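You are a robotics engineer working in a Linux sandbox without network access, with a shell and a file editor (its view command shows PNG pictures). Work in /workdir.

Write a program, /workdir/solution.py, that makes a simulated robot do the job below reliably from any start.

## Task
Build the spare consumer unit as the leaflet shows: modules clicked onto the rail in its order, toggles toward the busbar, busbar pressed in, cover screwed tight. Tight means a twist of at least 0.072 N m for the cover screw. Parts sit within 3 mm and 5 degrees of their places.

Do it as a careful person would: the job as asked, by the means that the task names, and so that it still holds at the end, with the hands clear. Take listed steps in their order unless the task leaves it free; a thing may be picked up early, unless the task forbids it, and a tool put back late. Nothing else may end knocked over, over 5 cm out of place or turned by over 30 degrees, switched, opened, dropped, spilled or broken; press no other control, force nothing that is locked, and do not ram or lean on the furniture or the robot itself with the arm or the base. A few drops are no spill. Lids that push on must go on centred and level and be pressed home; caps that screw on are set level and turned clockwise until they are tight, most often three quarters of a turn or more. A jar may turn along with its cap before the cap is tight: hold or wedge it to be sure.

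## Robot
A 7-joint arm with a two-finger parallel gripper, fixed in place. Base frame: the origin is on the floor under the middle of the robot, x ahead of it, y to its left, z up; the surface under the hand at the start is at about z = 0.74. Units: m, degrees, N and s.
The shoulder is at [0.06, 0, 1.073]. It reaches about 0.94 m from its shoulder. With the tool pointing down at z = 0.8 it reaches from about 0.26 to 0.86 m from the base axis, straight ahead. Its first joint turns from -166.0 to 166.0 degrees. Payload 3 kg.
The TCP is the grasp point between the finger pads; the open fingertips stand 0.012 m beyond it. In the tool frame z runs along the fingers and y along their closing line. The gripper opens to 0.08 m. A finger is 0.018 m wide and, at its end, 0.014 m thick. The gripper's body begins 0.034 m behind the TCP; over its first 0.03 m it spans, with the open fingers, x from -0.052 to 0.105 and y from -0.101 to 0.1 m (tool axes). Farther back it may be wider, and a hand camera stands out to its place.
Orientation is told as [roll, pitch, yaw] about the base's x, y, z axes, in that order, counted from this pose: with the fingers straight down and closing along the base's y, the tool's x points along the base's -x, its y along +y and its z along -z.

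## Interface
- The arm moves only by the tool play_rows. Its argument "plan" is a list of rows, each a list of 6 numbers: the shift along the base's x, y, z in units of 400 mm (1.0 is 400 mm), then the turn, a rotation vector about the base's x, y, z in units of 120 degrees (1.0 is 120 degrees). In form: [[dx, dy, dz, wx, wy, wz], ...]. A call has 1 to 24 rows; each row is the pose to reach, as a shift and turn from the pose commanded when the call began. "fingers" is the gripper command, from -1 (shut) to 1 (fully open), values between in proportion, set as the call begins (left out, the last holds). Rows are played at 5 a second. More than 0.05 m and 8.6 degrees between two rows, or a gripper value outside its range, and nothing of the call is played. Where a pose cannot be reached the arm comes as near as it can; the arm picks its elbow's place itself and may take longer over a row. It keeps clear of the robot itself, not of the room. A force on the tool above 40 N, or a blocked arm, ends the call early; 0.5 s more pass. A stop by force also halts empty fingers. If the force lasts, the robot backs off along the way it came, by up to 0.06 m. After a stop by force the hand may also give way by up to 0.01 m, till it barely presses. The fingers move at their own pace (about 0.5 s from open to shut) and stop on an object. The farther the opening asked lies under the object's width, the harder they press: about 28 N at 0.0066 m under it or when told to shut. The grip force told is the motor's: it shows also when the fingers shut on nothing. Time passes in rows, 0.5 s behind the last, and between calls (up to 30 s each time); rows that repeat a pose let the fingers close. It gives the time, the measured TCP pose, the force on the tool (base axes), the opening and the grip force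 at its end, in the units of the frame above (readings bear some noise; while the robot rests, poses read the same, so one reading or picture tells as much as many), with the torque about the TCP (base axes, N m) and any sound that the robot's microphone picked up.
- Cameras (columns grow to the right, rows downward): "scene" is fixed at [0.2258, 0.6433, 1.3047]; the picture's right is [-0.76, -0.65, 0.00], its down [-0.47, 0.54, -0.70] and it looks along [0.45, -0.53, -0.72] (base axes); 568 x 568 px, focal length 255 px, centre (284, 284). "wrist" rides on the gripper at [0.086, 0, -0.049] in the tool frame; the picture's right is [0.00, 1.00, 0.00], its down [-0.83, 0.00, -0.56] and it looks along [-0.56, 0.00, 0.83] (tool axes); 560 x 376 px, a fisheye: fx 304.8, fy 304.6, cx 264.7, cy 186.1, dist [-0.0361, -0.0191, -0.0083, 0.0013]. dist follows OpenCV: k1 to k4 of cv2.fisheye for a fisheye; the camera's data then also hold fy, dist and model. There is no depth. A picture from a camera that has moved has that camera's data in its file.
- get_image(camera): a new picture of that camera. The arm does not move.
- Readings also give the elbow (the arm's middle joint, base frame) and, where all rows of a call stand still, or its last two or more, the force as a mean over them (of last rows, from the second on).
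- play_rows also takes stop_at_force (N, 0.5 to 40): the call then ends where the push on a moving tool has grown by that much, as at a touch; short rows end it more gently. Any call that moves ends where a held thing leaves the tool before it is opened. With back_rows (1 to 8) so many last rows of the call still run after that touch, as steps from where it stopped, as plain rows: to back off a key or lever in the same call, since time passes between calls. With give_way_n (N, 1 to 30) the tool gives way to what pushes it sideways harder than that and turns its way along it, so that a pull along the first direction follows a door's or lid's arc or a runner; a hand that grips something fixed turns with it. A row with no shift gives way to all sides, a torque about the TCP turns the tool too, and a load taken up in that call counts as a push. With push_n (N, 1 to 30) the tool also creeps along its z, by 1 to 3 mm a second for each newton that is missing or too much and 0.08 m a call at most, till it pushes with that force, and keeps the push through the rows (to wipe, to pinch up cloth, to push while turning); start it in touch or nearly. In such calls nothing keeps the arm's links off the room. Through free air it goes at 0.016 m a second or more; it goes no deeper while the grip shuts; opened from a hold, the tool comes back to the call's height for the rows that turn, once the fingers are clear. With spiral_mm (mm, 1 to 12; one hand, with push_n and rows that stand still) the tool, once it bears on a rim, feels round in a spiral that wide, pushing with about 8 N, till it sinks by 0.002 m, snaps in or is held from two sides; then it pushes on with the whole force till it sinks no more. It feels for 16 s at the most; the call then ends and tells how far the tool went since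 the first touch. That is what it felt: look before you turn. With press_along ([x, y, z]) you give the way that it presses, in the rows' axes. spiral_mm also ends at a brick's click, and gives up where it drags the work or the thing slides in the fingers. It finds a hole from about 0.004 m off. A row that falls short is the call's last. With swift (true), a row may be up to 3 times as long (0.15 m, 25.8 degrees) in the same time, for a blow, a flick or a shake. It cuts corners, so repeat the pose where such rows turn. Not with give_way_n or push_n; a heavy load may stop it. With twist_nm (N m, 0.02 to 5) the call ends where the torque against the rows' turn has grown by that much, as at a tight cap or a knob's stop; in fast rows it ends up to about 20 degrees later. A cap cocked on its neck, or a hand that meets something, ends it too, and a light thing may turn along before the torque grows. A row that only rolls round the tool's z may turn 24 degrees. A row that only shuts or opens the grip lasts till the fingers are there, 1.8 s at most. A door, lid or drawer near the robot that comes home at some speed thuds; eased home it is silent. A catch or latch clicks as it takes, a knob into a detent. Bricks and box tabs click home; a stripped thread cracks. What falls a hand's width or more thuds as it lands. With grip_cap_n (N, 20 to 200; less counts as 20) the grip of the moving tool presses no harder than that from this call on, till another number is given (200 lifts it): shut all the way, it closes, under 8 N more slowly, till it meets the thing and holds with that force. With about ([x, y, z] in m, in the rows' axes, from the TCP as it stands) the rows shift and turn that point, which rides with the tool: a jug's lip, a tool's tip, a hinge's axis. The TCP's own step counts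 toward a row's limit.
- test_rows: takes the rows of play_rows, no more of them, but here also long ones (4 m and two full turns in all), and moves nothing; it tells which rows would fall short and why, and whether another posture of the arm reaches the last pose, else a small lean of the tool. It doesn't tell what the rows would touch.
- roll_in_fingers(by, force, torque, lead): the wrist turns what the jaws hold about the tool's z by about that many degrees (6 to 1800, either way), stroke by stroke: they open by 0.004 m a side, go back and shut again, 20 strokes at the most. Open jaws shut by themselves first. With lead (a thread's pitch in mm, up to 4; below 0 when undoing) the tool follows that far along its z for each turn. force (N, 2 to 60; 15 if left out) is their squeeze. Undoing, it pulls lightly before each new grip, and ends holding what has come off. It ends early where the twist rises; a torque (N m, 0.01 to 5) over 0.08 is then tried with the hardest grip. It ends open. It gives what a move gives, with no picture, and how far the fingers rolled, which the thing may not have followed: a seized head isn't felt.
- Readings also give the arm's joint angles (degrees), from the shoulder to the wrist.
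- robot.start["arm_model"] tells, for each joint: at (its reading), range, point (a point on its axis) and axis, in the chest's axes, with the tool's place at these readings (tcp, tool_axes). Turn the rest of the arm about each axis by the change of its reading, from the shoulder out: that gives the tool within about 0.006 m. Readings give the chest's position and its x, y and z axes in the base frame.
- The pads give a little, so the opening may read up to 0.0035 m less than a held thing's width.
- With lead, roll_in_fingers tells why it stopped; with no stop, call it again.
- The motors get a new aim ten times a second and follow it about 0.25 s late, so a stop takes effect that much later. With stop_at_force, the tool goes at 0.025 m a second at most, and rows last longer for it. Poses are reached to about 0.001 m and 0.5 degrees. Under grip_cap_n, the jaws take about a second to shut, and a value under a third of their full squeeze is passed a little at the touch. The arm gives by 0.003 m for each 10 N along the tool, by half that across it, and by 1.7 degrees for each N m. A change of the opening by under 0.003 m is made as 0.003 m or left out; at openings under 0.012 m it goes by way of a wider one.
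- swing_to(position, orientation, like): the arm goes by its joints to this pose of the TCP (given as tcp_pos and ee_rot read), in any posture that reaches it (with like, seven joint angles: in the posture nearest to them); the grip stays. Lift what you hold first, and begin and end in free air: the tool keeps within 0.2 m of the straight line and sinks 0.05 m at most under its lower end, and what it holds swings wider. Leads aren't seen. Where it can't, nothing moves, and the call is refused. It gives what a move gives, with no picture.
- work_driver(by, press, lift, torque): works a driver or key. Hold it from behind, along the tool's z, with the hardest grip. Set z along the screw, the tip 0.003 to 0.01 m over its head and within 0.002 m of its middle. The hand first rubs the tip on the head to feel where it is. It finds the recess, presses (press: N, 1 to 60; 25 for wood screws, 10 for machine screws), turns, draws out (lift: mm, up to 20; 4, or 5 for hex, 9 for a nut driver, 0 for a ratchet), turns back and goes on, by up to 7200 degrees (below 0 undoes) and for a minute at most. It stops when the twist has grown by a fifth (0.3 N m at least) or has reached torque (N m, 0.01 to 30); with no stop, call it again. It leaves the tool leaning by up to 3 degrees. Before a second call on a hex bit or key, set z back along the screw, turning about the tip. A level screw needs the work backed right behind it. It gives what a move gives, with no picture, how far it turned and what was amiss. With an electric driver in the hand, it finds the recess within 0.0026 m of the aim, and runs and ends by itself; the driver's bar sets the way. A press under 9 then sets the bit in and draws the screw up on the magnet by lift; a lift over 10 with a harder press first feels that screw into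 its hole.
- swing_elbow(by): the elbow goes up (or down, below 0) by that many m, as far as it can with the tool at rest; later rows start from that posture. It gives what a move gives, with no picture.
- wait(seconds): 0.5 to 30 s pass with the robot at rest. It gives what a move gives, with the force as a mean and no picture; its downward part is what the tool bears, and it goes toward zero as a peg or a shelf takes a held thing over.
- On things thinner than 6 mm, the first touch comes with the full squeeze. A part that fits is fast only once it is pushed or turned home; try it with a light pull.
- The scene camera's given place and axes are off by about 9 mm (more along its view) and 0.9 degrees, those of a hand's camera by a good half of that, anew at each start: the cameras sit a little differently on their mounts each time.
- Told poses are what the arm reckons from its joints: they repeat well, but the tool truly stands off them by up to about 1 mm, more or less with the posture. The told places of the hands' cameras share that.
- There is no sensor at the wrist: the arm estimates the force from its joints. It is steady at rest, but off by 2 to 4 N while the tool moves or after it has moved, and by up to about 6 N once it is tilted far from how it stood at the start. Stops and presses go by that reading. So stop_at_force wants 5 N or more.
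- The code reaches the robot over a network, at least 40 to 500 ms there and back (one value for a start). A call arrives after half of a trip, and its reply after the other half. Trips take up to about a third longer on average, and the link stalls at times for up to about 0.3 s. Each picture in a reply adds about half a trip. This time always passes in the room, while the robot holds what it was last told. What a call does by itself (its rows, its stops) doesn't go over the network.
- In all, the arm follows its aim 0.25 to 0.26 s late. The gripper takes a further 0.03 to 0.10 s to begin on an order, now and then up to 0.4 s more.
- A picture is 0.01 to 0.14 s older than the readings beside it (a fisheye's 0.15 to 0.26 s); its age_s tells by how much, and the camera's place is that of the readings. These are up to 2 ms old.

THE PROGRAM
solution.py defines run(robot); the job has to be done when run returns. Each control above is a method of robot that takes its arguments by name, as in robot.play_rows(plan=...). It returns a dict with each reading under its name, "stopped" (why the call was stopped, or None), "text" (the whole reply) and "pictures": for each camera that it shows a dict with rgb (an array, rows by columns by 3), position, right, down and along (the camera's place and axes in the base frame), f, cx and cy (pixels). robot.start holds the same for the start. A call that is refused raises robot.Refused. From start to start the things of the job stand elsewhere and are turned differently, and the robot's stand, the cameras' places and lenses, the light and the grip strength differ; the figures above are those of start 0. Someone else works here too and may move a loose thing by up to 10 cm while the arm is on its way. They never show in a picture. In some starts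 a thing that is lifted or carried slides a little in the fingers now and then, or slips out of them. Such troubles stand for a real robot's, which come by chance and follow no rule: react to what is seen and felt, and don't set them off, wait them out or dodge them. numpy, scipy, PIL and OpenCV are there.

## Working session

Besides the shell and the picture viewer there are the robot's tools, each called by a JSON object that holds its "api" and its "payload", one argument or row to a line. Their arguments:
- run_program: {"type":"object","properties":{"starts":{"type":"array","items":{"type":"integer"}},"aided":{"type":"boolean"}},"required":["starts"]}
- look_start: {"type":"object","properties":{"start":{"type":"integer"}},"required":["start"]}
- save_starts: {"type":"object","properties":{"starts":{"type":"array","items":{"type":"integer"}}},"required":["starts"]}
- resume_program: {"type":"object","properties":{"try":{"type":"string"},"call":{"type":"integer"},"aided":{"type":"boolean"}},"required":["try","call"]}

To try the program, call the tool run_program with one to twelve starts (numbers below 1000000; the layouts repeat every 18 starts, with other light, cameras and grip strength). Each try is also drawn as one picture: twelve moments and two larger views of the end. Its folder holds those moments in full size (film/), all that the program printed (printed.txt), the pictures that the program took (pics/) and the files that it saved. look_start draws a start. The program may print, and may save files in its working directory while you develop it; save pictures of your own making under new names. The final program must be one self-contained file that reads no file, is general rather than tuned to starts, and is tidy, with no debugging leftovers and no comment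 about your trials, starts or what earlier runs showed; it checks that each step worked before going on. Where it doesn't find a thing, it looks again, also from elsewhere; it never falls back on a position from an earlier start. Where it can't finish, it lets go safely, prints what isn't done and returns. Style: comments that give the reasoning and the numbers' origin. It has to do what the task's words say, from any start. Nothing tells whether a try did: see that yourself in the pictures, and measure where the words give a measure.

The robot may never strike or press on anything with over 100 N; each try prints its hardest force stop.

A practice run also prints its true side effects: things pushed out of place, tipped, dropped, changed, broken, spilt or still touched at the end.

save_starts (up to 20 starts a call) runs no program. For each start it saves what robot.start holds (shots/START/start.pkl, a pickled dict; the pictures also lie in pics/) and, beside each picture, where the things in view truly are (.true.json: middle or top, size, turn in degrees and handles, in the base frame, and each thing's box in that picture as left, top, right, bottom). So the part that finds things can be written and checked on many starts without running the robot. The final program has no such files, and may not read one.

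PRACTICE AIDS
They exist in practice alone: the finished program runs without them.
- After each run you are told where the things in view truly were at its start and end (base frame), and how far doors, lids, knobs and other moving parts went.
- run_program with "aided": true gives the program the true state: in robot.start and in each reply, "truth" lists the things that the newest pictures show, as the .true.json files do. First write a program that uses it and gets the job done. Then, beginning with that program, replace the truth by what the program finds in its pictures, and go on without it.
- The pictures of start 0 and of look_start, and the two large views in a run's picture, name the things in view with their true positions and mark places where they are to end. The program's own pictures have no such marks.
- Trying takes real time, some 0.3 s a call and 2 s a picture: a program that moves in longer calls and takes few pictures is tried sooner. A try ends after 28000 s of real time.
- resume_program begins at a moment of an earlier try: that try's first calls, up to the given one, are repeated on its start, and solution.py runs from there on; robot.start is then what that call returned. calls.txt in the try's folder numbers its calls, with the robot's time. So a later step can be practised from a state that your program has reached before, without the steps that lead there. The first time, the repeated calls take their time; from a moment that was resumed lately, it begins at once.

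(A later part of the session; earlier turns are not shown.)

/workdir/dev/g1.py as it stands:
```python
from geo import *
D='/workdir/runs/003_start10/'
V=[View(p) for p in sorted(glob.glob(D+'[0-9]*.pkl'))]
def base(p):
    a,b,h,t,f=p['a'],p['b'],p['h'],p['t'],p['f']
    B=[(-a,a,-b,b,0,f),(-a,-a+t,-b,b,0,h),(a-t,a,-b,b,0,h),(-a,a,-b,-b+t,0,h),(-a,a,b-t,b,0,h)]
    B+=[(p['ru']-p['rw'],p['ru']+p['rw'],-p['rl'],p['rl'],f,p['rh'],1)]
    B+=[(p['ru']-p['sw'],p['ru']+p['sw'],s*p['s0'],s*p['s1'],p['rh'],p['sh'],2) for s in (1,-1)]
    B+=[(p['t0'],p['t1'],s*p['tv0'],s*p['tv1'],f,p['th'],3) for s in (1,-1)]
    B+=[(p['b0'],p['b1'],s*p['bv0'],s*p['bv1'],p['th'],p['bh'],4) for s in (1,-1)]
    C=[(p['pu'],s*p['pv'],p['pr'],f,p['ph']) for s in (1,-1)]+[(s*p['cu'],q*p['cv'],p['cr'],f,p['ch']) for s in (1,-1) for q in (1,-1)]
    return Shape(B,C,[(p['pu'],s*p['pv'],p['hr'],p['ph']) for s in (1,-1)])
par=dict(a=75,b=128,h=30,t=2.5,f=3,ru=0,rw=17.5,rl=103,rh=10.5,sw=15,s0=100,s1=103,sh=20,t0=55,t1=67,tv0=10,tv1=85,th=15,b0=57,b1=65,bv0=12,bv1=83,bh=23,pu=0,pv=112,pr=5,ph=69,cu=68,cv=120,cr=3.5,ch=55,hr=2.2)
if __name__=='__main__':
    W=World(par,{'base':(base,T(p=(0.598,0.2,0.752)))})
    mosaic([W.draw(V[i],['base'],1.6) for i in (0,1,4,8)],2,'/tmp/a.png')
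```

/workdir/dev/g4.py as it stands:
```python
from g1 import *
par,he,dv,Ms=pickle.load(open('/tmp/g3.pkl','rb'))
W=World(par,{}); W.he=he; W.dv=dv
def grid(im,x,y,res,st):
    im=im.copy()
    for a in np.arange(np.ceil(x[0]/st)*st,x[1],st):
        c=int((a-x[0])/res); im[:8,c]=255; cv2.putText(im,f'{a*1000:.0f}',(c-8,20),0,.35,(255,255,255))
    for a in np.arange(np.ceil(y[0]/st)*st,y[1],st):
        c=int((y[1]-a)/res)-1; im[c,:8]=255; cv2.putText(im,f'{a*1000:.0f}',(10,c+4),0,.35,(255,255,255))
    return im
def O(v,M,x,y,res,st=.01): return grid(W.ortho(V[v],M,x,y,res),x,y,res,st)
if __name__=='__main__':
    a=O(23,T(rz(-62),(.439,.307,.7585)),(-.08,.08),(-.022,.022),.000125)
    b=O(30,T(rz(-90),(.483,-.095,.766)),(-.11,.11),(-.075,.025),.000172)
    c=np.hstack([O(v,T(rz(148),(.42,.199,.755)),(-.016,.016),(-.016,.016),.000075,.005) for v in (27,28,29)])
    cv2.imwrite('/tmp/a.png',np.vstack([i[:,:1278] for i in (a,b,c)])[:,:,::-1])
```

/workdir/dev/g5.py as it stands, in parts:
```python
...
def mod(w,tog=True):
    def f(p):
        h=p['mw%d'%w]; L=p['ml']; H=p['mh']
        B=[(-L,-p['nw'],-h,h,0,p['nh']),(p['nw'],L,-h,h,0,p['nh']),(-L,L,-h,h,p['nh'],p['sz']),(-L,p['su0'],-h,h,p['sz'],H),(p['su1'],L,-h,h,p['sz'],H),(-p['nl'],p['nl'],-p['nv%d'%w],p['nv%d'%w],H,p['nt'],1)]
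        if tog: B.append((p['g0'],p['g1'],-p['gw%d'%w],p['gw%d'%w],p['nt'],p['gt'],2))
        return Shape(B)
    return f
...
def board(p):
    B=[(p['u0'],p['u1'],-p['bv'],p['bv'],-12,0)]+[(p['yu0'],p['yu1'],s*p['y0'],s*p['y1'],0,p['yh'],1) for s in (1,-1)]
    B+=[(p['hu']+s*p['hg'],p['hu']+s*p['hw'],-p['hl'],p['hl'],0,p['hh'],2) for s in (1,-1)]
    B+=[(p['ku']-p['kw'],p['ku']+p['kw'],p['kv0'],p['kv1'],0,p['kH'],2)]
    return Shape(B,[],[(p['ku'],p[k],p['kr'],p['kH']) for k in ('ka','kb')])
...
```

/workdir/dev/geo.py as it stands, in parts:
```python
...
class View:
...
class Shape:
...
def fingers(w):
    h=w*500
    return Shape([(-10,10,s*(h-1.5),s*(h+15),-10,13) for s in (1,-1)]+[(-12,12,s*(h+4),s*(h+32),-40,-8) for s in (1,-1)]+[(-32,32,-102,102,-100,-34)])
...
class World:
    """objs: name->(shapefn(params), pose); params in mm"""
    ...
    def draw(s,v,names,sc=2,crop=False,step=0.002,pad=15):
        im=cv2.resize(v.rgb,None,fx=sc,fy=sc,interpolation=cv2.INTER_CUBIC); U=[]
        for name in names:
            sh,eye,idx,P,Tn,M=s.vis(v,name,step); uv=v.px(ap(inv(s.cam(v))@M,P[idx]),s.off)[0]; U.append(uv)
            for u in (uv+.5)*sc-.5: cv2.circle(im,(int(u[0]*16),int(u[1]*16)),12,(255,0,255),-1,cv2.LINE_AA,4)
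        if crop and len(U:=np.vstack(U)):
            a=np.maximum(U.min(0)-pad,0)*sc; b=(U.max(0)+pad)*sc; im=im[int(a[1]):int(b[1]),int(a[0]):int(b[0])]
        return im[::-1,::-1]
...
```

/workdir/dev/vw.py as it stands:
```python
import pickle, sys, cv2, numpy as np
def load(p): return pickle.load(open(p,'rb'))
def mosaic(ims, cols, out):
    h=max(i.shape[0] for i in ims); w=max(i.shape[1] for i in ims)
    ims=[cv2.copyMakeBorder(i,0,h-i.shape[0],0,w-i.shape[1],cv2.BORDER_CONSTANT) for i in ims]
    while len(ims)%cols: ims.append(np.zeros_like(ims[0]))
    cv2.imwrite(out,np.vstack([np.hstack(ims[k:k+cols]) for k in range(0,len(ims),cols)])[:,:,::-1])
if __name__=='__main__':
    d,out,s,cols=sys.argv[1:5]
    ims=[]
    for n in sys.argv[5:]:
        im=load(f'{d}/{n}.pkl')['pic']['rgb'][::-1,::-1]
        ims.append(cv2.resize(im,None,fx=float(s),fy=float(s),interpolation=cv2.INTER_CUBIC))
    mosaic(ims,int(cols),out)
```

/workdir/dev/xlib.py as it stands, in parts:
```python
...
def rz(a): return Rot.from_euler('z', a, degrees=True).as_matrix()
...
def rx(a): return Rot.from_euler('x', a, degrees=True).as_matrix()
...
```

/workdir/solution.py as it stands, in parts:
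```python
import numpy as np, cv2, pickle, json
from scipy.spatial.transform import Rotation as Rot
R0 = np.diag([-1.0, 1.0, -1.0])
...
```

```bash
cd /workdir/dev && cat > g6.py <<'EOF'
from g5 import *
par,he,dv,Ms=pickle.load(open('/tmp/g5.pkl','rb'))
par.update(ct=3,wu=23.3,wv=99.8,cH=37,kh=52,kl=45,y0=423,y1=430,yh=6,bv=423,bt=4,tt=4,et=.8,ew=3,bz0=9,bz1=17,bz2=26,pit=18,hh=12,kH=16,sz=35,su0=-37.5,su1=-34.5,mh=44,nh=5)
names=['red','saf','y2','b1','y1','g','k','b2']
fn=dict(base=base,cover=cover,board=board,bus=bus,**{n:mod(2 if n=='saf' else 1,n!='k') for n in names})
W=World(par,{k:(f,Ms[k]) for k,f in fn.items()}); W.he=he
free='a b h t f rw rl rh sw s0 s1 sh t0 t1 tv0 tv1 th b0 b1 bv0 bv1 bh pv pr ph cu cv cr ch hr mw1 mw2 nv1 nv2 ml mh nw nh nl ca cb cH wu wv k0 k1 kl kh chv chr'.split()
W.fit(V,['base','cover']+names,free=free,he=True,poses=['base','cover']+names,dof=(0,1,5),reach=(2,1.5,1.5),step=0.004)
W.fit(V,['board'],free='u0 u1 y0 y1 yh hu hg hw hl hh ku kw kv0 kv1 kH ka kb kr'.split(),reach=(4,3,2),step=0.003)
W.fit(V[13:23],names,free=['sz','su0','su1'],reach=(2,1.5),step=0.001)
W.fit(V[23:27],['bus'],free='bl bz0 bz1 bz2 tl pit ew'.split(),poses=['bus'],reach=(3,2),step=0.001)
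# fingers, in the tool frame
def fing(w):
    def f(p):
        h=w*500
        return Shape([(-p['fx'],p['fx'],s*(h+p['f0']),s*(h+p['f1']),p['fz0'],p['fz1']) for s in (1,-1)]+[(-p['fx'],p['fx'],s*(h+p['f1']),s*(h+p['f2']),p['fz0'],p['fz1'],1) for s in (1,-1)])
    return f
W.par.update(fx=9,f0=0,f1=7.5,f2=13,fz0=-6,fz1=12)
ims=[]
for n in ('1','0.2','-0.5','-1'):
    v=View(D+f'fing{n}.pkl'); W.objs['tool']=[fing(v.width),np.eye(4)]
    W.fit([v],['tool'],free=['f0','f1','fz0','fz1'],reach=(4,3,2),step=0.0007)
    ims.append(W.draw(v,['tool'],3.5,crop=True,step=.001)[:,:700])
print((inv(v.tool)@W.cam(v)).round(4))
pickle.dump((W.par,W.he,W.dv,{k:v[1] for k,v in W.objs.items()}),open('/tmp/g6.pkl','wb'))
from g4 import O
import g4; g4.W=W
Md=Ms['drv']@T(rx(90)@rz(90))
b=O(30,Ms['drv']@T(np.array([[0,1,0],[0,0,1],[1,0,0.]])),(-.01,.215),(-.022,.022),.00016)
mosaic(ims[1:],2,'/tmp/a.png'); a=cv2.imread('/tmp/a.png'); cv2.imwrite('/tmp/a.png',np.vstack([a[:,:1400],b[:,:a[:,:1400].shape[1],::-1]]))
EOF
python3 g6.py
```

```text
n 40828 med 0.302 {'a': 74.94, 'b': 127.88, 'h': 41.61, 't': 2.99, 'f': 3.75, 'rw': 16.93, 'rl': 103.1, 'rh': 11.16, 'sw': 13.75, 's0': 99.6, 's1': 102.82, 'sh': 21.25, 't0': 54.4, 't1': 66.13, 'tv0': 12.29, 'tv1': 95.66, 'th': 24.63, 'b0': 56.09, 'b1': 63.92, 'bv0': 13.95, 'bv1': 93.7, 'bh': 32.23, 'pv': 112.98, 'pr': 5.92, 'ph': 68.7, 'cu': 63.97, 'cv': 116.99, 'cr': 3.89, 'ch': 67.78, 'hr': 2.62, 'mw1': 8.7, 'mw2': 17.77, 'nv1': 8.64, 'nv2': 17.73, 'ml': 41.91, 'mh': 44.24, 'nw': 18.12, 'nh': 5.42, 'nl': 22.32, 'ca': 78.2, 'cb': 131.38, 'cH': 36.44, 'wu': 23.0, 'wv': 99.48, 'k0': 40.37, 'k1': 51.67, 'kl': 44.34, 'kh': 51.11, 'chv': 112.94, 'chr': 2.84}
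 he [ 0.54  3.54 -2.65] [-0.37  0.51  0.05] lens [0. 0. 0.]
  base [0.5982 0.2001 0.752 ] [ 0.    0.   -0.01]
  cover [ 0.6082 -0.0879  0.752 ] [ 0.    0.   -0.01]
  red [0.6134 0.3901 0.752 ] [0.   0.   0.12]
  saf [0.6135 0.5302 0.752 ] [0.   0.   0.18]
  y2 [0.6135 0.5902 0.752 ] [0.   0.   0.12]
  b1 [0.4834 0.395  0.752 ] [0.   0.   0.03]
  y1 [0.4835 0.4451 0.752 ] [0.   0.   0.02]
  g [0.4835 0.4951 0.752 ] [0. 0. 0.]
  k [0.4835 0.5401 0.752 ] [0.   0.   0.05]
  b2 [0.4835 0.5852 0.752 ] [0.   0.   0.07]
n 13595 med 0.262 {'u0': -197.66, 'u1': 97.67, 'y0': 422.73, 'y1': 429.95, 'yh': 6.96, 'hu': -150.1, 'hg': 1.61, 'hw': 11.87, 'hl': 49.64, 'hh': 11.59, 'ku': -169.65, 'kw': 11.96, 'kv0': -250.19, 'kv1': -170.35, 'kH': 15.46, 'ka': -234.56, 'kb': -187.31, 'kr': 2.77}
n 32772 med 0.328 {'sz': 32.89, 'su0': -37.03, 'su1': -34.07}
n 2515 med 0.236 {'bl': 69.71, 'bz0': 8.56, 'bz1': 16.52, 'bz2': 25.66, 'tl': 13.8, 'pit': 17.96, 'ew': 2.99}
  bus [0.4503 0.3126 0.7571] [ 176.99  -88.13 -149.21]
n 394 med 0.694 {'f0': -0.27, 'f1': 8.57, 'fz0': -5.69, 'fz1': 10.71}
n 372 med 0.561 {'f0': -0.34, 'f1': 8.69, 'fz0': -5.63, 'fz1': 9.05}
n 338 med 0.497 {'f0': -0.36, 'f1': 8.67, 'fz0': -5.51, 'fz1': 9.05}
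n 194 med 0.349 {'f0': -0.37, 'f1': 8.59, 'fz0': -5.85, 'fz1': 9.1}
[[ 4.800e-03 -8.230e-01 -5.680e-01  8.420e-02]
 [ 9.999e-01 -1.100e-03  1.000e-02  6.000e-04]
 [-8.800e-03 -5.680e-01  8.230e-01 -5.340e-02]
 [ 0.000e+00  0.000e+00  0.000e+00  1.000e+00]]
```

View /tmp/a.png

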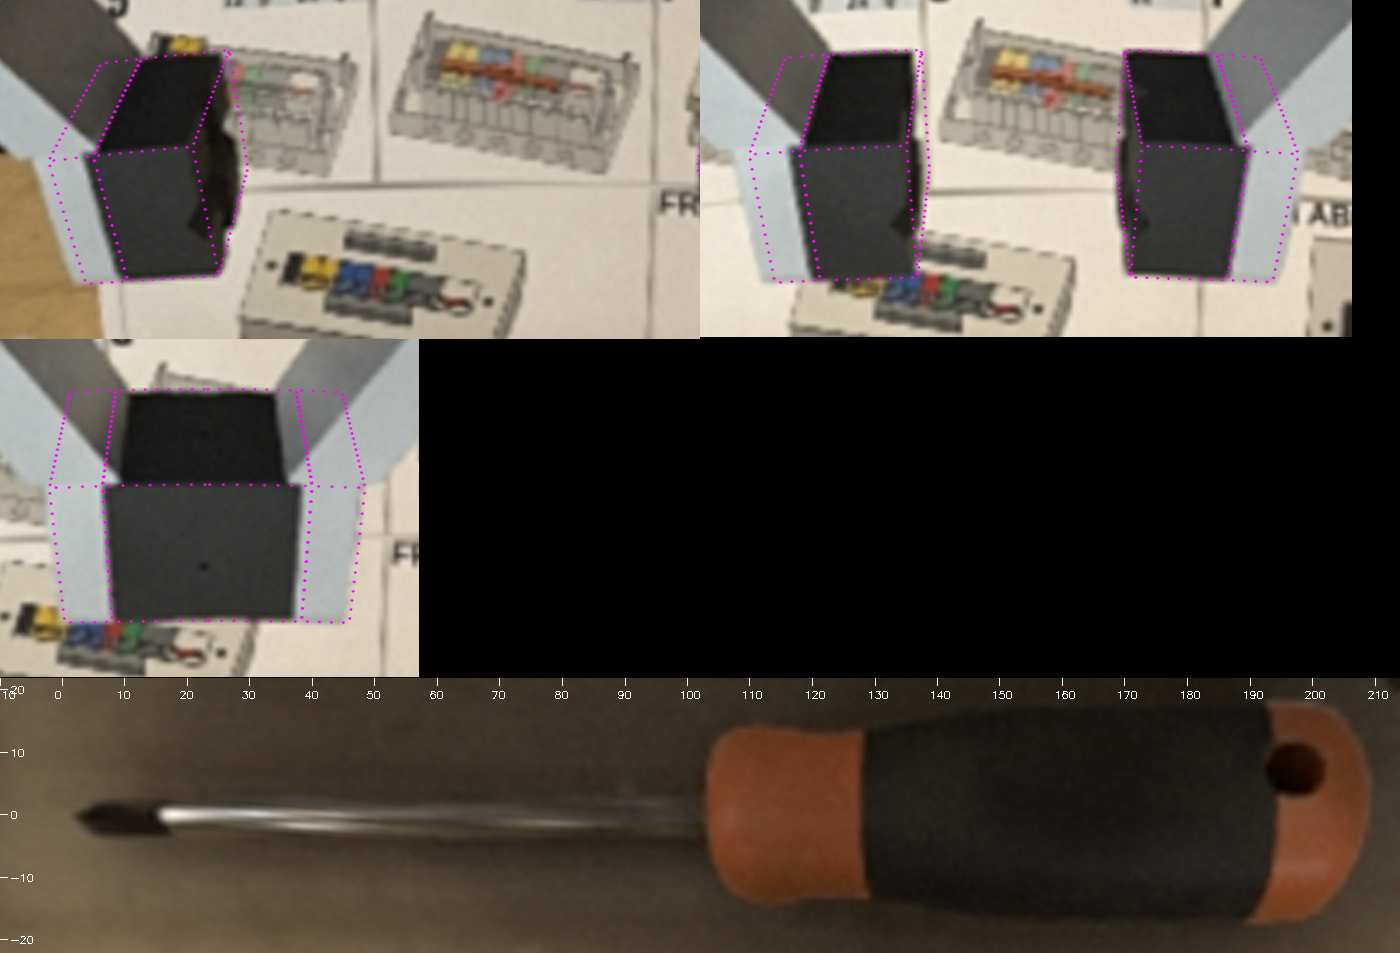

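```bash
mkdir -p /workdir/src && cd /workdir/src && cat > a_geom.py <<'EOF'
"""Builds the spare consumer unit: nine modules, the busbar, the cover and its two screws.

The parts are known by their shapes. The hand camera finds each one, the shape's edges are
fitted to the pictures, and every grip is planned against all the shapes found so far.

Lengths are in metres unless a table says mm. Poses are 4x4 matrices in the robot's base
frame. The "board frame" stands on the board under the middle of the unit, with x toward
the terminal strips, y to the left along the rail and z up.
"""
import itertools

import cv2
import numpy as np
from scipy.spatial.transform import Rotation

MM = 0.001
X, Y, Z = np.eye(3)


class Trouble(Exception):
    """A step went wrong in a way that a fresh look and another go may mend."""


class Slipped(Trouble):
    """The held thing has left the fingers."""


# ---------------------------------------------------------------------------- poses

def pose(at=(0, 0, 0), rotation=None):
    result = np.eye(4)
    result[:3, 3] = at
    if rotation is not None:
        result[:3, :3] = rotation
    return result


def shift(x=0.0, y=0.0, z=0.0):
    return pose((x, y, z))


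def turn(axis, degrees):
    return pose(rotation=cv2.Rodrigues(np.radians(degrees) * np.asarray(axis, float))[0])


def inverse(m):
    return pose(-m[:3, :3].T @ m[:3, 3], m[:3, :3].T)


def carry(m, points):
    """Points of the frame m, told in the frame that m is told in."""
    return np.asarray(points) @ m[:3, :3].T + m[:3, 3]


def unit(v):
    return v / np.maximum(np.linalg.norm(v, axis=-1, keepdims=True), 1e-12)


def rotation_between(a, b):
    """The rotation vector (radians, base axes) that turns pose a into pose b."""
    return Rotation.from_matrix(b[:3, :3] @ a[:3, :3].T).as_rotvec()


def gap(a, b):
    """How far two poses are apart: (metres, degrees)."""
    return np.linalg.norm(a[:3, 3] - b[:3, 3]), np.degrees(np.linalg.norm(rotation_between(a, b)))


def nudged(m, step, pivot):
    """m shifted by step[:3] and turned by the rotation vector step[3:] about a point."""
    rotation = cv2.Rodrigues(np.array(step[3:], float))[0]
    return pose(pivot + step[:3] - rotation @ pivot, rotation) @ m


def blend(a, b, part):
    step = np.r_[b[:3, 3] - a[:3, 3], rotation_between(a, b)]
    return nudged(a, step * part, a[:3, 3])


def bearing(v):
    return np.degrees(np.arctan2(v[1], v[0]))


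def wrap(degrees):
    return (degrees + 180) % 360 - 180


FINGERS_DOWN = np.diag([-1.0, 1.0, -1.0, 1.0])


def tool_pose(at, yaw, pitch=0.0):
    """A positive pitch lifts the camera's side of the hand; the closing line stays level."""
    return pose(at) @ turn(Z, yaw) @ turn(Y, pitch) @ FINGERS_DOWN


def tool_yaw(m):
    return bearing(m[:3, 1]) - 90


# ---------------------------------------------------------------------------- shapes

class Shape:
    """A solid of boxes (x0, x1, y0, y1, z0, z1, paint) and of cylinders along z
    (x, y, radius, z0, z1, paint), with drilled holes (x, y, radius, z). All in mm."""

    def __init__(self, boxes=(), cylinders=(), holes=(), step=2.5):
        self.boxes = np.sort(np.array([b[:6] for b in boxes], float).reshape(-1, 3, 2), 2) * MM
        self.cylinders = np.array([c[:5] for c in cylinders], float).reshape(-1, 5) * MM
        self.holes = np.array(holes, float).reshape(-1, 4) * MM
        self.paints = np.array([part[-1] for part in (*boxes, *cylinders)] + ["air"])
        self.step = step * MM
        round_hulls = [[[x - r, x + r], [y - r, y + r], [z0, z1]]
                       for x, y, r, z0, z1 in self.cylinders]
        self.hulls = np.concatenate([self.boxes, np.reshape(round_hulls, (-1, 3, 2))])
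        self.low, self.high = self.hulls[:, :, 0].min(0), self.hulls[:, :, 1].max(0)
        self.middle = (self.low + self.high) / 2
        self.radius = np.linalg.norm(self.high - self.middle)
        self.edges, self.tangents = self._edges()
        self.skin, self.normals, self.skin_paints = self._skin()

    def _spread(self, low, high, step=None):
        count = max(1, int((high - low) / (step or self.step)))
        return low + (np.arange(count) + 0.5) / count * (high - low)

    def _ring(self, radius):
        angles = self._spread(0, 2 * np.pi, min(0.5, self.step / radius))
        return np.stack([np.cos(angles), np.sin(angles), 0 * angles], 1)

    def _distances(self, points):
        """Signed distance of each point to each part."""
        p = points[:, None]
        over = np.maximum(self.boxes[:, :, 0] - p, p - self.boxes[:, :, 1])
        x, y, radius, z0, z1 = self.cylinders.T
        round_over = np.stack([np.hypot(p[..., 0] - x, p[..., 1] - y) - radius,
                               np.maximum(z0 - p[..., 2], p[..., 2] - z1)], 2)
        return np.hstack([np.linalg.norm(np.maximum(o, 0), axis=2) + np.minimum(o.max(2), 0)
                          for o in (over, round_over)])

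    def distance(self, points):
        return self._distances(points).min(1)

    def paint_at(self, points):
        inside = self._distances(points) <= 0
        return self.paints[np.c_[inside, np.ones(len(points), bool)].argmax(1)]

    def _edges(self):
        """Points on the creases and paint borders, with the direction of each."""
        rows = []  # point, and the two directions across its edge
        for box, k in itertools.product(self.boxes, range(3)):
            i, j = (k + 1) % 3, (k + 2) % 3
            for a, b, c in itertools.product(box[i], box[j], self._spread(*box[k])):
                rows.append((np.roll([c, a, b], k), np.eye(3)[i], np.eye(3)[j]))
        for x, y, radius, z0, z1 in self.cylinders:
            rows += [(e * radius + (x, y, z), e, Z) for z in (z0, z1) for e in self._ring(radius)]
        p, a, b = np.array(rows).transpose(1, 0, 2)
        around = np.stack([self.paint_at(p + 0.1 * MM * (s * a + t * b))
                           for s in (1, -1) for t in (1, -1)], 1)
        air = (around == "air").sum(1)
        kinds = np.array([len(set(row)) for row in around])
        real = (air % 2 == 1) | ((air == 2) & (kinds == 3))
        points, tangents = [p[real]], [np.cross(a, b)[real]]
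        for x, y, radius, z in self.holes:
            points.append(self._ring(radius) * radius + (x, y, z))
            tangents.append(np.cross(Z, self._ring(radius)))
        return np.vstack(points), np.vstack(tangents)

    def _skin(self):
        """Points on the faces, with their normals and paints."""
        rows = []
        for box, k, side in itertools.product(self.boxes, range(3), (0, 1)):
            across = [self._spread(*box[(k + n) % 3], 2 * self.step) for n in (1, 2)]
            rows += [(np.roll([box[k, side], a, b], k), np.eye(3)[k] * (2 * side - 1))
                     for a, b in itertools.product(*across)]
        for x, y, radius, z0, z1 in self.cylinders:
            rows += [(e * radius + (x, y, z), e) for e in self._ring(radius)[::2]
                     for z in self._spread(z0, z1, 2 * self.step)]
            rows += [((x, y, z0), -Z), ((x, y, z1), Z)]
        p, n = np.array(rows).transpose(1, 0, 2)
        bare = self.distance(p + 0.1 * MM * n) > 0
        return p[bare], n[bare], self.paint_at(p[bare] - 0.1 * MM * n[bare])

    def outline(self, eye):
        """The edges, and the contours that the cylinders show to an eye at this place."""
        points, tangents = [self.edges], [self.tangents]
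        for x, y, radius, z0, z1 in self.cylinders:
            toward = eye[:2] - (x, y)
            half = np.arccos(min(1.0, radius / np.linalg.norm(toward)))
            z = self._spread(z0, z1)
            for angle in np.arctan2(toward[1], toward[0]) + np.array([half, -half]):
                side = np.array([np.cos(angle), np.sin(angle), 0]) * radius * 1.005 + (x, y, 0)
                points.append(side + z[:, None] * Z)
                tangents.append(np.tile(Z, (len(z), 1)))
        return np.vstack(points), np.vstack(tangents)

    def depth(self, eye, rays):
        """How far each ray from the eye runs before it meets the solid."""
        rays = np.where(np.abs(rays) < 1e-9, 1e-9, rays)
        a, b = ((self.hulls[:, :, side] - eye) / rays[:, None] for side in (0, 1))
        near, far = np.minimum(a, b).max(2), np.maximum(a, b).min(2)
        if len(self.cylinders):
            off = eye[:2] - self.cylinders[:, :2]
            qa, qb = (rays[:, :2] ** 2).sum(1)[:, None], rays[:, :2] @ off.T
            root = np.sqrt(np.maximum(qb ** 2 - qa * ((off ** 2).sum(1) - self.cylinders[:, 2] ** 2), 0))
            first = len(self.boxes)
            near[:, first:] = np.maximum(near[:, first:], (-qb - root) / qa)
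            far[:, first:] = np.minimum(far[:, first:], (-qb + root) / qa)
        return np.where((near < far) & (near > 0), near, np.inf).min(1)


# The parts' sizes in mm, as measured on the parts themselves.
BOTH = (1, -1)
PITCH = 18 * MM          # of the modules on the rail; a module is 0.5 mm narrower
SEAT = 6.5 * MM          # a clicked module's foot over the board: rail 11.5 less notch 5
POST_Y = 113 * MM        # the threaded posts, and the cover's holes
POST_TOP = 69 * MM
COVER_TOP = 36.7 * MM    # over the cover's skirt; the plate is 3 mm thick
BENCH = -12 * MM         # the board's thickness

BASE = Shape(
    boxes=[(-75, 75, -128, 128, 0, 3.9, "white")]
    + [(72 * s, 75 * s, -128, 128, 3.9, 41.8, "white") for s in BOTH]
    + [(-72, 72, 125 * s, 128 * s, 3.9, 41.8, "white") for s in BOTH]
    + [(-17, 17, -103, 103, 3.9, 11.3, "steel")]
    + [(-13.8, 13.8, 99.6 * s, 103 * s, 11.3, 21.3, "grey") for s in BOTH]
    + [(54.3, 66.2, 12.2 * s, 95.7 * s, 3.9, 24.6, "green" if s > 0 else "blue") for s in BOTH]
    + [(56, 64, 14 * s, 93.8 * s, 24.6, 32.2, "brass") for s in BOTH],
    cylinders=[(0, 113 * s, 5.95, 3.9, 68.9, "steel") for s in BOTH]
    + [(64 * s, 117 * t, 3.9, 3.9, 68, "steel") for s in BOTH for t in BOTH],
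    holes=[(0, 113 * s, 2.6, 68.9) for s in BOTH], step=3.5)

# The board, with its two yellow rims, the busbar's slotted rest and the screws' block.
BOARD = Shape(
    boxes=[(-197.8, 97.8, -430, 430, -12, 0, "board")]
    + [(-197.8, 97.8, 422.8 * s, 430 * s, 0, 7, "yellow") for s in BOTH]
    + [(-150 + 1.6 * s, -150 + 11.9 * s, -49.8, 49.8, 0, 11.8, "wood") for s in BOTH]
    + [(-181.8, -157.8, -250.1, -170.2, 0, 15.7, "wood")],
    holes=[(-169.8, y, 2.75, 15.7) for y in (-233, -187.2)], step=5)

COVER = Shape(
    boxes=[(23 * s, 78.3 * s, -131.4, 131.4, 33.7, 36.7, "white") for s in BOTH]
    + [(-23, 23, 99.5 * s, 131.4 * s, 33.7, 36.7, "white") for s in BOTH]
    + [(75.5 * s, 78.3 * s, -131.4, 131.4, 0, 33.7, "white") for s in BOTH]
    + [(-75.5, 75.5, 128.5 * s, 131.4 * s, 0, 33.7, "white") for s in BOTH]
    + [(40.3 * s, 51.7 * s, -44.5, 44.5, 36.7, 51.4, "grey") for s in BOTH],
    holes=[(0, 113 * s, 2.85, 36.7) for s in BOTH], step=3.5)

BUSBAR = Shape(
    boxes=[(-4.2, 4.2, -69.8, 69.8, 8.8, 16.8, "orange"), (-4.2, 4.2, -13.9, 13.9, 16.8, 25.8, "orange")]
    + [(-0.8, 0.8, y - 3, y + 3, 0, 8.8, "copper") for y in range(-63, 64, 18)], step=1.5)

# The screw's origin is the top of its head, the driver's is its tip; z runs to head and butt.
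SCREW = Shape(cylinders=[(0, 0, 4.2, -4, 0, "steel"), (0, 0, 2.4, -17.5, -4, "steel")], step=0.7)
DRIVER = Shape(cylinders=[(0, 0, 2.8, 2, 101, "steel"), (0, 0, 13.7, 101, 125, "orange"),
                          (0, 0, 15, 125, 141, "black"), (0, 0, 16.6, 141, 189, "black"),
                          (0, 0, 16.3, 189, 198, "orange"), (0, 0, 11, 198, 204, "orange")], step=2)


def module_shape(units, nose, toggle):
    """A module on its foot, x along its length; slot and toggle are at the end toward -x."""
    half = 9 * units - 0.27
    boxes = [(18 * s, 42 * s, -half, half, 0, 5.2, "white") for s in BOTH]
    boxes += [(-42, 42, -half, half, 5.2, 33, "white"), (-42, -37, -half, half, 33, 44.1, "white"),
              (-34, 42, -half, half, 33, 44.1, "white"), (-22.4, 22.4, -half, half, 44.1, 68, nose)]
    if toggle:
        boxes.append((-15.3, -9.5, 2.7 - half, half - 2.7, 68, 75.3, toggle))
    return Shape(boxes, step=2)


class Thing:
    """A shape and where it is; the pose is None until it has been found."""

    def __init__(self, name, shape, where=None):
        self.name, self.shape, self.pose = name, shape, where

    @property
    def middle(self):
        return carry(self.pose, self.shape.middle)


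EOF
cat > b_arm.py <<'EOF'
# ---------------------------------------------------------------------------- the arm

def read_pose(reply):
    rotation = Rotation.from_euler("xyz", reply["ee_rot"], degrees=True).as_matrix()
    return pose(reply["tcp_pos"], rotation) @ FINGERS_DOWN


class Joints:
    """The arm's kinematics from robot.start, to tell beforehand which poses it can reach."""

    def __init__(self, start):
        model = start["arm_model"]
        chest = pose(start["chest position"], np.transpose(start["chest axes"]))
        self.zero = np.radians(model["at"])
        self.axes = unit(np.array(model["axis"]) @ chest[:3, :3].T)
        self.points = carry(chest, model["point"])
        self.tool = chest @ pose(model["tcp"], np.transpose(model["tool_axes"]))
        self.limits = np.array(model["range"], float)
        # The elbow is straight at 27 degrees, where the arm is singular; stay short of that.
        self.limits[3, 0] = 32

    def forward(self, angles):
        """For rows of joint angles (radians): the tool's poses, the joints' axes and points."""
        frame = np.tile(np.eye(4), (len(angles), 1, 1))
        axes, points = [], []
        for axis, point, angle in zip(self.axes, self.points, (angles - self.zero).T):
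            axes.append(frame[:, :3, :3] @ axis)
            points.append(frame[:, :3, :3] @ point + frame[:, :3, 3])
            step = np.tile(np.eye(4), (len(angles), 1, 1))
            step[:, :3, :3] = Rotation.from_rotvec(angle[:, None] * axis).as_matrix()
            step[:, :3, 3] = point - step[:, :3, :3] @ point
            frame = frame @ step
        return frame @ self.tool, np.stack(axes, 1), np.stack(points, 1)

    def roll_for(self, goal):
        """The last joint's angle if the arm stood in one upright plane (degrees)."""
        middle = self.limits[6].mean()
        return middle + wrap(bearing(goal[:3, 3] - self.points[0]) - tool_yaw(goal) - middle)

    def solve(self, goals):
        """Elbow-up postures (degrees) for tool poses, and each one's ease: the degrees that
        are left to the nearest joint limit, or -1 where the pose is out of reach."""
        goals = np.array(goals).reshape(-1, 4, 4)
        q = np.radians([[bearing(g[:3, 3] - self.points[0]), 30, 0, 100, 0, 50, self.roll_for(g)]
                        for g in goals])
        low, high = np.radians(self.limits).T
        freedom = np.array([1, 1, 0.1, 1, 1, 1, 1])  # the elbow stays nearly in that plane
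        for _ in range(25):
            tools, axes, points = self.forward(q)
            twist = Rotation.from_matrix(goals[:, :3, :3] @ tools[:, :3, :3].transpose(0, 2, 1))
            miss = np.hstack([goals[:, :3, 3] - tools[:, :3, 3], 0.3 * twist.as_rotvec()])
            jacobian = np.concatenate([np.cross(axes, tools[:, None, :3, 3] - points), 0.3 * axes], 2)
            jacobian *= freedom[:, None]
            gram = jacobian.transpose(0, 2, 1) @ jacobian + 3e-4 * np.eye(6)
            step = (jacobian @ np.linalg.solve(gram, miss[..., None]))[..., 0] * freedom
            q = np.clip(q + step / np.maximum(1, np.abs(step).max(1, keepdims=True) / 0.4), low, high)
        ease = np.degrees(np.minimum(q - low, high - q).min(1))
        return np.degrees(q), np.where(np.linalg.norm(miss, axis=1) < 1.5 * MM, ease, -1.0)


class Arm:
    """Moves in straight lines. Rows count from the commanded pose, which the robot doesn't
    tell: aim keeps track of it, and is set anew from the reading wherever nothing pushes."""

    def __init__(self, robot):
        self.robot = robot
        self.joints = Joints(robot.start)
        self._note(robot.start)
        self.aim = self.pose

    def _note(self, reply):
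        self.reply = reply
        self.pose = read_pose(reply)
        self.opening = reply["gripper_width"]
        self.force = np.array(reply.get("mean force", reply["force"]), float)
        self.snapped = "snap" in str(reply.get("heard", ""))
        return reply

    def call(self, control, **arguments):
        """Any control that moves the arm by itself."""
        reply = self._note(getattr(self.robot, control)(**arguments))
        self.aim = self.pose
        return reply

    def play(self, goals, **options):
        """Plays poses as rows; gives the reason if the robot stopped before the last."""
        for first in range(0, len(goals), 24):
            part = goals[first:first + 24]
            rows = [[*((g[:3, 3] - self.aim[:3, 3]) / 0.4),
                     *(np.degrees(rotation_between(self.aim, g)) / 120)] for g in part]
            stopped = self._note(self.robot.play_rows(plan=rows, **options))["stopped"]
            self.aim = self.pose if stopped else part[-1]
            if stopped:
                return stopped
        return None

    @staticmethod
    def line(start, goal, step, swing=8.0):
        metres, degrees = gap(start, goal)
        count = max(1, int(np.ceil(max(metres / step, degrees / swing))))
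        return [blend(start, goal, (k + 1) / count) for k in range(count)]

    def move(self, *goals, step=0.04, swing=8.0, **options):
        """Through free air, by way of the given poses. Anything in the way is trouble."""
        rows = []
        for goal in goals:
            rows += self.line(rows[-1] if rows else self.aim, goal, step, swing)
        stopped = self.play(rows + rows[-1:], **options)
        self.aim = self.pose
        metres, degrees = gap(self.pose, goals[-1])
        if stopped or metres > 5 * MM or degrees > 3:
            raise Trouble(stopped or f"the arm fell {metres / MM:.0f} mm and {degrees:.0f} degrees short")

    def settle(self, goal, **options):
        """A move, with what is left of the arm's 1 mm of tracking error taken out."""
        self.move(goal, **options)
        for _ in range(2):
            metres, degrees = gap(self.pose, goal)
            if metres > 0.35 * MM or degrees > 0.25:
                self.move(goal)

    def grip(self, opening):
        """Sets the fingers; a row that stands still lasts until they are there."""
        self.play([self.aim] * 2, fingers=float(np.clip(opening / 0.04 - 1, -1, 1)))

    def route(self, goal, height):
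        """Poses that lead up to a height, across, and down to the goal. The hand turns
        the way that keeps its last joint inside its range, and goes round the robot."""
        start = self.aim
        a, b = (shift(z=max(0, height - m[2, 3])) @ m for m in (start, goal))
        azimuths = [bearing(m[:3, 3] - self.joints.points[0]) for m in (a, b)]
        spin = (azimuths[1] - azimuths[0]) - (self.joints.roll_for(b) - self.reply["joint angles"][6])
        spin += wrap(tool_yaw(b) - tool_yaw(a) - spin)
        unspun = pose(b[:3, 3], turn(Z, -spin)[:3, :3] @ b[:3, :3])
        count = max(1, int(np.ceil(max(abs(spin), abs(azimuths[1] - azimuths[0])) / 20)))
        across = []
        for part in np.arange(1, count + 1) / count:
            m = blend(a, unspun, part)
            radius = np.interp(part, (0, 1), [np.hypot(*p[:2, 3]) for p in (a, b)])
            at = (*(unit(m[:2, 3]) * max(np.hypot(*m[:2, 3]), min(radius, 0.5))), m[2, 3])
            across.append(pose(at, turn(Z, spin * part)[:3, :3] @ m[:3, :3]))
        return [a] + across + [goal]


EOF
cat > c_sight.py <<'EOF'
# ---------------------------------------------------------------------------- pictures

def hand_shape(opening):
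    """The fingers and the hand's body as the camera sees them, a little oversize (tool frame)."""
    half = opening / MM / 2
    return [(-10.5, 10.5, s * (half - 1), s * (half + 15), -8, 10.5) for s in BOTH] \
        + [(-12, 12, s * (half + 5), s * (half + 30), -40, -6) for s in BOTH] \
        + [(-34, 34, -104, 104, -104, -34)]


class Boxes(Shape):
    """Bare boxes (mm) that only hide things or stand in the way."""

    def __init__(self, boxes):
        self.boxes = self.hulls = np.sort(np.reshape(boxes, (-1, 3, 2)), 2) * MM
        self.cylinders = np.zeros((0, 5))
        self.low, self.high = self.hulls[:, :, 0].min(0), self.hulls[:, :, 1].max(0)
        self.middle = (self.low + self.high) / 2
        self.radius = np.linalg.norm(self.high - self.middle)


class Mount:
    """How the hand camera truly sits, as a correction to its told place (camera frame)."""

    def __init__(self):
        self.error = np.zeros(6)

    @property
    def pose(self):
        return nudged(np.eye(4), self.error, np.zeros(3))


class View:
    """One picture of the hand camera, with all that is needed to measure in it."""

    def __init__(self, picture, tool, opening, mount):
        axes = np.transpose([picture[k] for k in ("right", "down", "along")])
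        self.told = pose(picture["position"], Rotation.from_matrix(axes).as_matrix())
        self.mount, self.tool = mount, tool
        self.hand = Thing("hand", Boxes(hand_shape(opening)), tool)
        self.focus = np.array([picture["f"], picture["fy"]])
        self.centre = np.array([picture["cx"], picture["cy"]])
        self.lens = np.r_[np.array(picture["dist"])[::-1], 1.0]
        self.rgb = cv2.GaussianBlur(np.float32(picture["rgb"]), (0, 0), 0.7)
        self.slopes = [cv2.Sobel(self.rgb, cv2.CV_32F, *d) / 8 for d in ((1, 0), (0, 1))]

    @property
    def pose(self):
        return self.told @ self.mount.pose

    def project(self, points):
        """Pixels of points in the base frame (cv2.fisheye's model)."""
        p = carry(inverse(self.pose), points)
        off_axis = np.hypot(p[..., 0], p[..., 1]) + 1e-12
        angle = np.minimum(np.arctan2(off_axis, p[..., 2]), 1.15)
        return p[..., :2] * (angle * np.polyval(self.lens, angle ** 2) / off_axis)[..., None] \
            * self.focus + self.centre

    def rays(self, pixels):
        flat = (np.asarray(pixels) - self.centre) / self.focus
        bent = np.linalg.norm(flat, axis=-1, keepdims=True)
        angle = bent
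        for _ in range(6):
            angle = np.minimum(bent / np.polyval(self.lens, angle ** 2), 1.15)
        return np.concatenate([unit(flat) * np.sin(angle), np.cos(angle)], -1) @ self.pose[:3, :3].T

    def on_level(self, pixels, height):
        eye, rays = self.pose[:3, 3], self.rays(pixels)
        return eye + rays * ((height - eye[2]) / np.minimum(rays[..., 2:], -0.05))

    def sees(self, points, things=()):
        """Which points are in the picture's usable part and hidden by none of the things."""
        camera = self.pose
        eye = camera[:3, 3]
        ranges = np.linalg.norm(points - eye, axis=1)
        rays = (points - eye) / ranges[:, None]
        pixels = self.project(points)
        # The lens's image circle ends a little beyond 52 degrees off its axis.
        seen = (rays @ camera[:3, 2] > 0.615) & (pixels > 3).all(1) \
            & (pixels < np.array(self.rgb.shape[1::-1]) - 4).all(1)
        for thing in (self.hand, *things):
            toward = thing.middle - eye
            along = np.clip(rays @ toward, 0, ranges)
            near = seen & (np.linalg.norm(rays * along[:, None] - toward, axis=1) < thing.shape.radius)
            if near.any():
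                depth = thing.shape.depth(carry(inverse(thing.pose), eye), rays[near] @ thing.pose[:3, :3])
                seen[near] = depth > ranges[near] - 0.4 * MM
        return seen

    def sample(self, image, pixels):
        flat = np.float32(pixels).reshape(-1, 2)
        padded = np.resize(flat, (-(-len(flat) // 1024), 1024, 2))  # remap limits each side's length
        values = cv2.remap(image, padded, None, cv2.INTER_LINEAR, borderMode=cv2.BORDER_REPLICATE)
        return values.reshape(-1, *image.shape[2:])[:len(flat)].reshape(*pixels.shape[:-1], *image.shape[2:])

    def outline(self, thing, others):
        """The thing's edge points that this picture shows: points, pixels and pixel normals."""
        points, tangents = thing.shape.outline(carry(inverse(thing.pose), self.pose[:3, 3]))
        points, tangents = carry(thing.pose, points), tangents @ thing.pose[:3, :3].T
        seen = self.sees(points, (thing, *others))
        points, pixels = points[seen], self.project(points[seen])
        along = unit(self.project(points + 0.1 * MM * tangents[seen]) - pixels)
        return points, pixels, along[:, ::-1] * (1, -1)

    def contrast(self, pixels, normals):
        """The colour's slope across each normal; zero where the slope runs another way."""
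        gx, gy = (self.sample(slope, pixels) for slope in self.slopes)
        nx, ny = normals[..., :1], normals[..., 1:]
        across = np.sqrt(((gx * nx + gy * ny) ** 2).mean(-1))
        along = np.sqrt(((gy * nx - gx * ny) ** 2).mean(-1))
        return np.where(along < 0.7 * across, across, 0)

    def nearest_edges(self, pixels, normals, reach):
        """For each point, the pixels along its normal to the likeliest edge, and a weight."""
        offsets = np.arange(-reach - 0.7, reach + 0.71, 0.7)
        profile = self.contrast(pixels[:, None] + offsets[:, None] * normals[:, None], normals[:, None])
        left, peak, right = profile[:, :-2], profile[:, 1:-1], profile[:, 2:]
        # The pictures' grain makes slopes of up to about 1.5 grey levels a pixel.
        merit = np.sqrt(peak) * np.exp(-1.5 * (offsets[1:-1] / reach) ** 2) \
            * ((peak >= left) & (peak > right) & (peak > 1.5))
        best = (np.arange(len(pixels)), merit.argmax(1))
        a, b, c = left[best], peak[best], right[best]
        fraction = np.where(a * c > 0, 0.5 * (a - c) / np.minimum(a - 2 * b + c, -1e-6), 0)
        return offsets[1:-1][best[1]] + 0.7 * fraction, np.minimum(b / 8, 1) * (merit[best] > 0)


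# How far a fit may move a thing at a time: x, y, z, then the turns about them (radians).
FREE = np.array([0.005, 0.005, 0.005, 0.1, 0.1, 0.1])
LEVEL = np.array([0.005, 0.005, 0.005, 1e-6, 1e-6, 0.1])
RESTING = np.array([0.005, 0.005, 1e-6, 1e-6, 1e-6, 0.1])
# The hand camera is off its told place by about 5 mm and half a degree.
MOUNT_SPREAD = np.array([0.005] * 3 + [0.01] * 3)


def fit(thing, views, others=(), reaches=(5, 3, 2, 1.5), give=FREE, mount=None):
    """Moves the thing, and the camera's mount if given, until its edges lie on those of
    the pictures. Gives the share of the edges in sight that are found where they should be."""
    for reach in reaches:
        pivot = thing.middle
        rows, misses, weights = [np.zeros((0, 12))], [np.zeros(0)], [np.zeros(0)]
        for view in views:
            points, pixels, normals = view.outline(thing, others)
            if len(points) < 3:
                continue
            miss, weight = view.nearest_edges(pixels, normals, reach)
            slope = np.stack([((view.project(points + 1e-5 * e) - pixels) * normals).sum(1) / 1e-5
                              for e in np.eye(3)], 1)
            camera = view.pose
            rows.append(np.hstack([slope, np.cross(points - pivot, slope), -slope @ camera[:3, :3],
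                                   -np.cross(points - camera[:3, 3], slope) @ camera[:3, :3]]))
            misses.append(miss)
            weights.append(weight)
        rows, misses, weights = np.vstack(rows), np.concatenate(misses), np.concatenate(weights)
        if np.count_nonzero(weights) < 10:
            return 0.0
        prior = np.r_[give, MOUNT_SPREAD if mount else np.full(6, 1e-9)] ** -2.0
        pull = prior * np.r_[np.zeros(6), mount.error if mount else np.zeros(6)]
        step = np.zeros(12)
        for k in range(8):  # Cauchy weights, narrowing from the reach to 0.4 pixels
            w = weights / (1 + ((misses - rows @ step) / max(0.4, reach / (1 + k))) ** 2)
            step = np.linalg.solve(rows.T @ (rows * w[:, None]) + np.diag(prior), rows.T @ (w * misses) - pull)
        thing.pose = nudged(thing.pose, step[:6], pivot)
        if mount:
            mount.error = mount.error + step[6:]
    return float(np.mean((weights > 0) & (np.abs(misses - rows @ step) < 0.8)))


def slide(thing, views, others, shifts):
    """Shifts the thing by whichever of the shifts lays its edges on the most contrast."""
    merit = np.zeros(len(shifts))
    for view in views:
        points, _, normals = view.outline(thing, others)
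        if len(points):
            every = 1 + len(points) // 300
            pixels = view.project(points[::every] + shifts[:, None])
            merit += np.minimum(view.contrast(pixels, normals[::every]), 8).sum(1) * every
    thing.pose = pose(shifts[merit.argmax()]) @ thing.pose


def grid(reach, step, a=X, b=Y):
    line = np.arange(-round(reach / step), round(reach / step) + 1) * step
    return (line[:, None, None] * a + line[:, None] * b).reshape(-1, 3)


EOF
cat > d_find.py <<'EOF'
# ---------------------------------------------------------------------------- colours

def hue_masks(rgb):
    hue, saturation, value = cv2.split(cv2.cvtColor(np.float32(rgb), cv2.COLOR_RGB2HSV))
    vivid = (saturation > 0.33) & (value > 18)
    return {"green": vivid & (hue > 90) & (hue < 170), "blue": vivid & (hue > 195) & (hue < 250)}


def blobs(mask, smallest):
    count, labels, stats, _ = cv2.connectedComponentsWithStats(np.uint8(mask))
    return [np.argwhere(labels == k)[:, ::-1] for k in range(1, count) if stats[k, 4] >= smallest]


def find_base(view):
    """The unit's base in one picture, or None. Its green and its blue terminal strip lie
    108 mm apart, which makes a guess of each such pair; the edges then decide."""
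    board_top = 0.74 - BENCH  # the task gives the bench's height roughly
    masks = hue_masks(view.rgb)
    spots = {paint: [view.on_level(b, board_top + 0.014).mean(0) for b in blobs(masks[paint], 25)]
             for paint in ("green", "blue")}
    best, best_share = None, 0.45
    for green, blue in itertools.product(spots["green"], spots["blue"]):
        if abs(np.linalg.norm(green - blue) - 0.108) > 0.025:
            continue
        for skew in (0, -5, 5):
            base = Thing("base", BASE, pose((*(green + blue)[:2] / 2, board_top))
                         @ turn(Z, bearing(green - blue) - 90 + skew) @ shift(x=-0.056))
            slide(base, [view], (), grid(0.021, 0.0015))
            share = fit(base, [view], reaches=(5, 4, 3, 2, 1.5), give=LEVEL)
            if share > best_share and view.sees(carry(base.pose, BASE.edges)).mean() > 0.6:
                best, best_share = base, share
    return best


EOF
cat > e_bench.py <<'EOF'
# ---------------------------------------------------------------------------- the bench

class Bench:
    """What is known of the things on the bench, and the looking that finds it out."""

    def __init__(self, arm):
        self.arm, self.mount = arm, Mount()
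        self.base, self.board = Thing("base", BASE), Thing("board", BOARD)
        picture = arm.robot.start["pictures"]["wrist"]
        self.camera = inverse(arm.pose) @ View(picture, arm.pose, arm.opening, self.mount).told

    def snap(self):
        picture = self.arm.robot.get_image(camera="wrist")["pictures"]["wrist"]
        return View(picture, self.arm.pose, self.arm.opening, self.mount)

    def tool_to_see(self, target, distance, yaw, dip):
        """The tool's pose from which the camera looks at the target along a heading,
        dipped by so many degrees under the horizontal."""
        own_dip = np.degrees(np.arcsin(self.camera[2, 2]))
        tool = tool_pose((0, 0, 0), yaw, dip - own_dip)
        camera = tool @ self.camera
        return pose(target - distance * camera[:3, 2] - camera[:3, 3]) @ tool

    def look(self, target, distance, yaw, dip):
        """A picture from as near to the asked side as the arm reaches with ease."""
        wishes = sorted(itertools.product((0, -15, 15, -30, 30, -50, 50, -75, 75), (0, -8, -16, -24, -32)),
                        key=lambda w: abs(w[0]) + 2 * abs(w[1]))
        tools = [self.tool_to_see(target, distance, yaw + a, max(40, dip + b)) for a, b in wishes]
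        ease = self.arm.joints.solve(tools)[1]
        tool = tools[int(np.argmax(np.minimum(ease, 10)))]
        self.arm.move(*self.arm.route(tool, min(tool[2, 3], self.arm.aim[2, 3])), step=0.045)
        return self.snap()

    def at(self, x=0.0, y=0.0, z=0.0):
        """A point of the board frame."""
        return carry(self.base.pose, (x, y, z))

    @property
    def heading(self):
        return bearing(self.base.pose[:3, 0])

    def find_board(self):
        """Looks down from high up, first where the hand stands and then further round."""
        ahead = bearing(self.arm.pose[:3, 3])
        for swing in (0, 35, -35, -70, 70, -105, 105):
            azimuth = np.clip(ahead + swing, -120, 120)
            view = self.look(carry(turn(Z, azimuth), (0.6, 0, 0.75)), 0.42, azimuth, 72)
            base = find_base(view)
            if base:
                self.base = base
                return
        raise Trouble("the unit's base is nowhere to be seen")

    def calibrate(self):
        """The base is fixed, so views of it from all round tell both where it is and how
        the camera sits: turning the hand shows the offset across the tool, tilting it the
        offset along the tool. Each view differs little enough from the last to be matched."""
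        views = []
        for yaw, dip, distance in ((0, 80, 0.27), (0, 48, 0.24), (45, 66, 0.24), (90, 56, 0.22),
                                   (100, 88, 0.24), (150, 80, 0.25), (-60, 60, 0.24)):
            view = self.look(self.at(z=0.02), distance, self.heading + yaw, dip)
            # First the base alone is laid into the new picture; its edges found there
            # are then within the joint fit's reach.
            seen = Thing("base", BASE, self.base.pose)
            slide(seen, [view], (), grid(0.012, 0.001, *view.pose[:3, :2].T))
            fit(seen, [view], reaches=(5, 4, 3, 2, 1.5))
            views.append((view, inverse(view.pose) @ seen.pose))
            self._solve_mount(views)
        share = fit(self.base, [view for view, _ in views], reaches=(2, 1.5, 1.5), give=LEVEL, mount=self.mount)
        self.board.pose = self.base.pose
        if share < 0.5:
            raise Trouble("the pictures of the base don't agree")
        return [view for view, _ in views]

    def _solve_mount(self, sightings):
        corners = np.array(list(itertools.product(*zip(BASE.low, BASE.high))))

        def misses(x):
            self.mount.error = x[:6]
            self.base.pose = pose(x[6:9]) @ turn(Z, x[9])
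            apart = [carry(view.pose @ seen, corners) - carry(self.base.pose, corners) for view, seen in sightings]
            return np.r_[np.ravel(apart) / MM, x[:6] / MOUNT_SPREAD]

        start = np.r_[self.mount.error, self.base.pose[:3, 3], self.heading]
        misses(least_squares(misses, start, loss="soft_l1", x_scale="jac").x)


EOF
sed -i 's/^from scipy.spatial.transform import Rotation/from scipy.optimize import least_squares\nfrom scipy.spatial.transform import Rotation/' a_geom.py
cd /workdir && cat > dev/hooks.py <<'EOF'
# ---- development hooks
import pickle, time
_snap = Bench.snap
_count = [0]
def _saving_snap(self):
    picture = self.arm.robot.get_image(camera="wrist")["pictures"]["wrist"]
    _count[0] += 1
    p = {k: v for k, v in picture.items() if k != 'rgb'}
    p['jpg'] = cv2.imencode('.png', np.asarray(picture['rgb']))[1]
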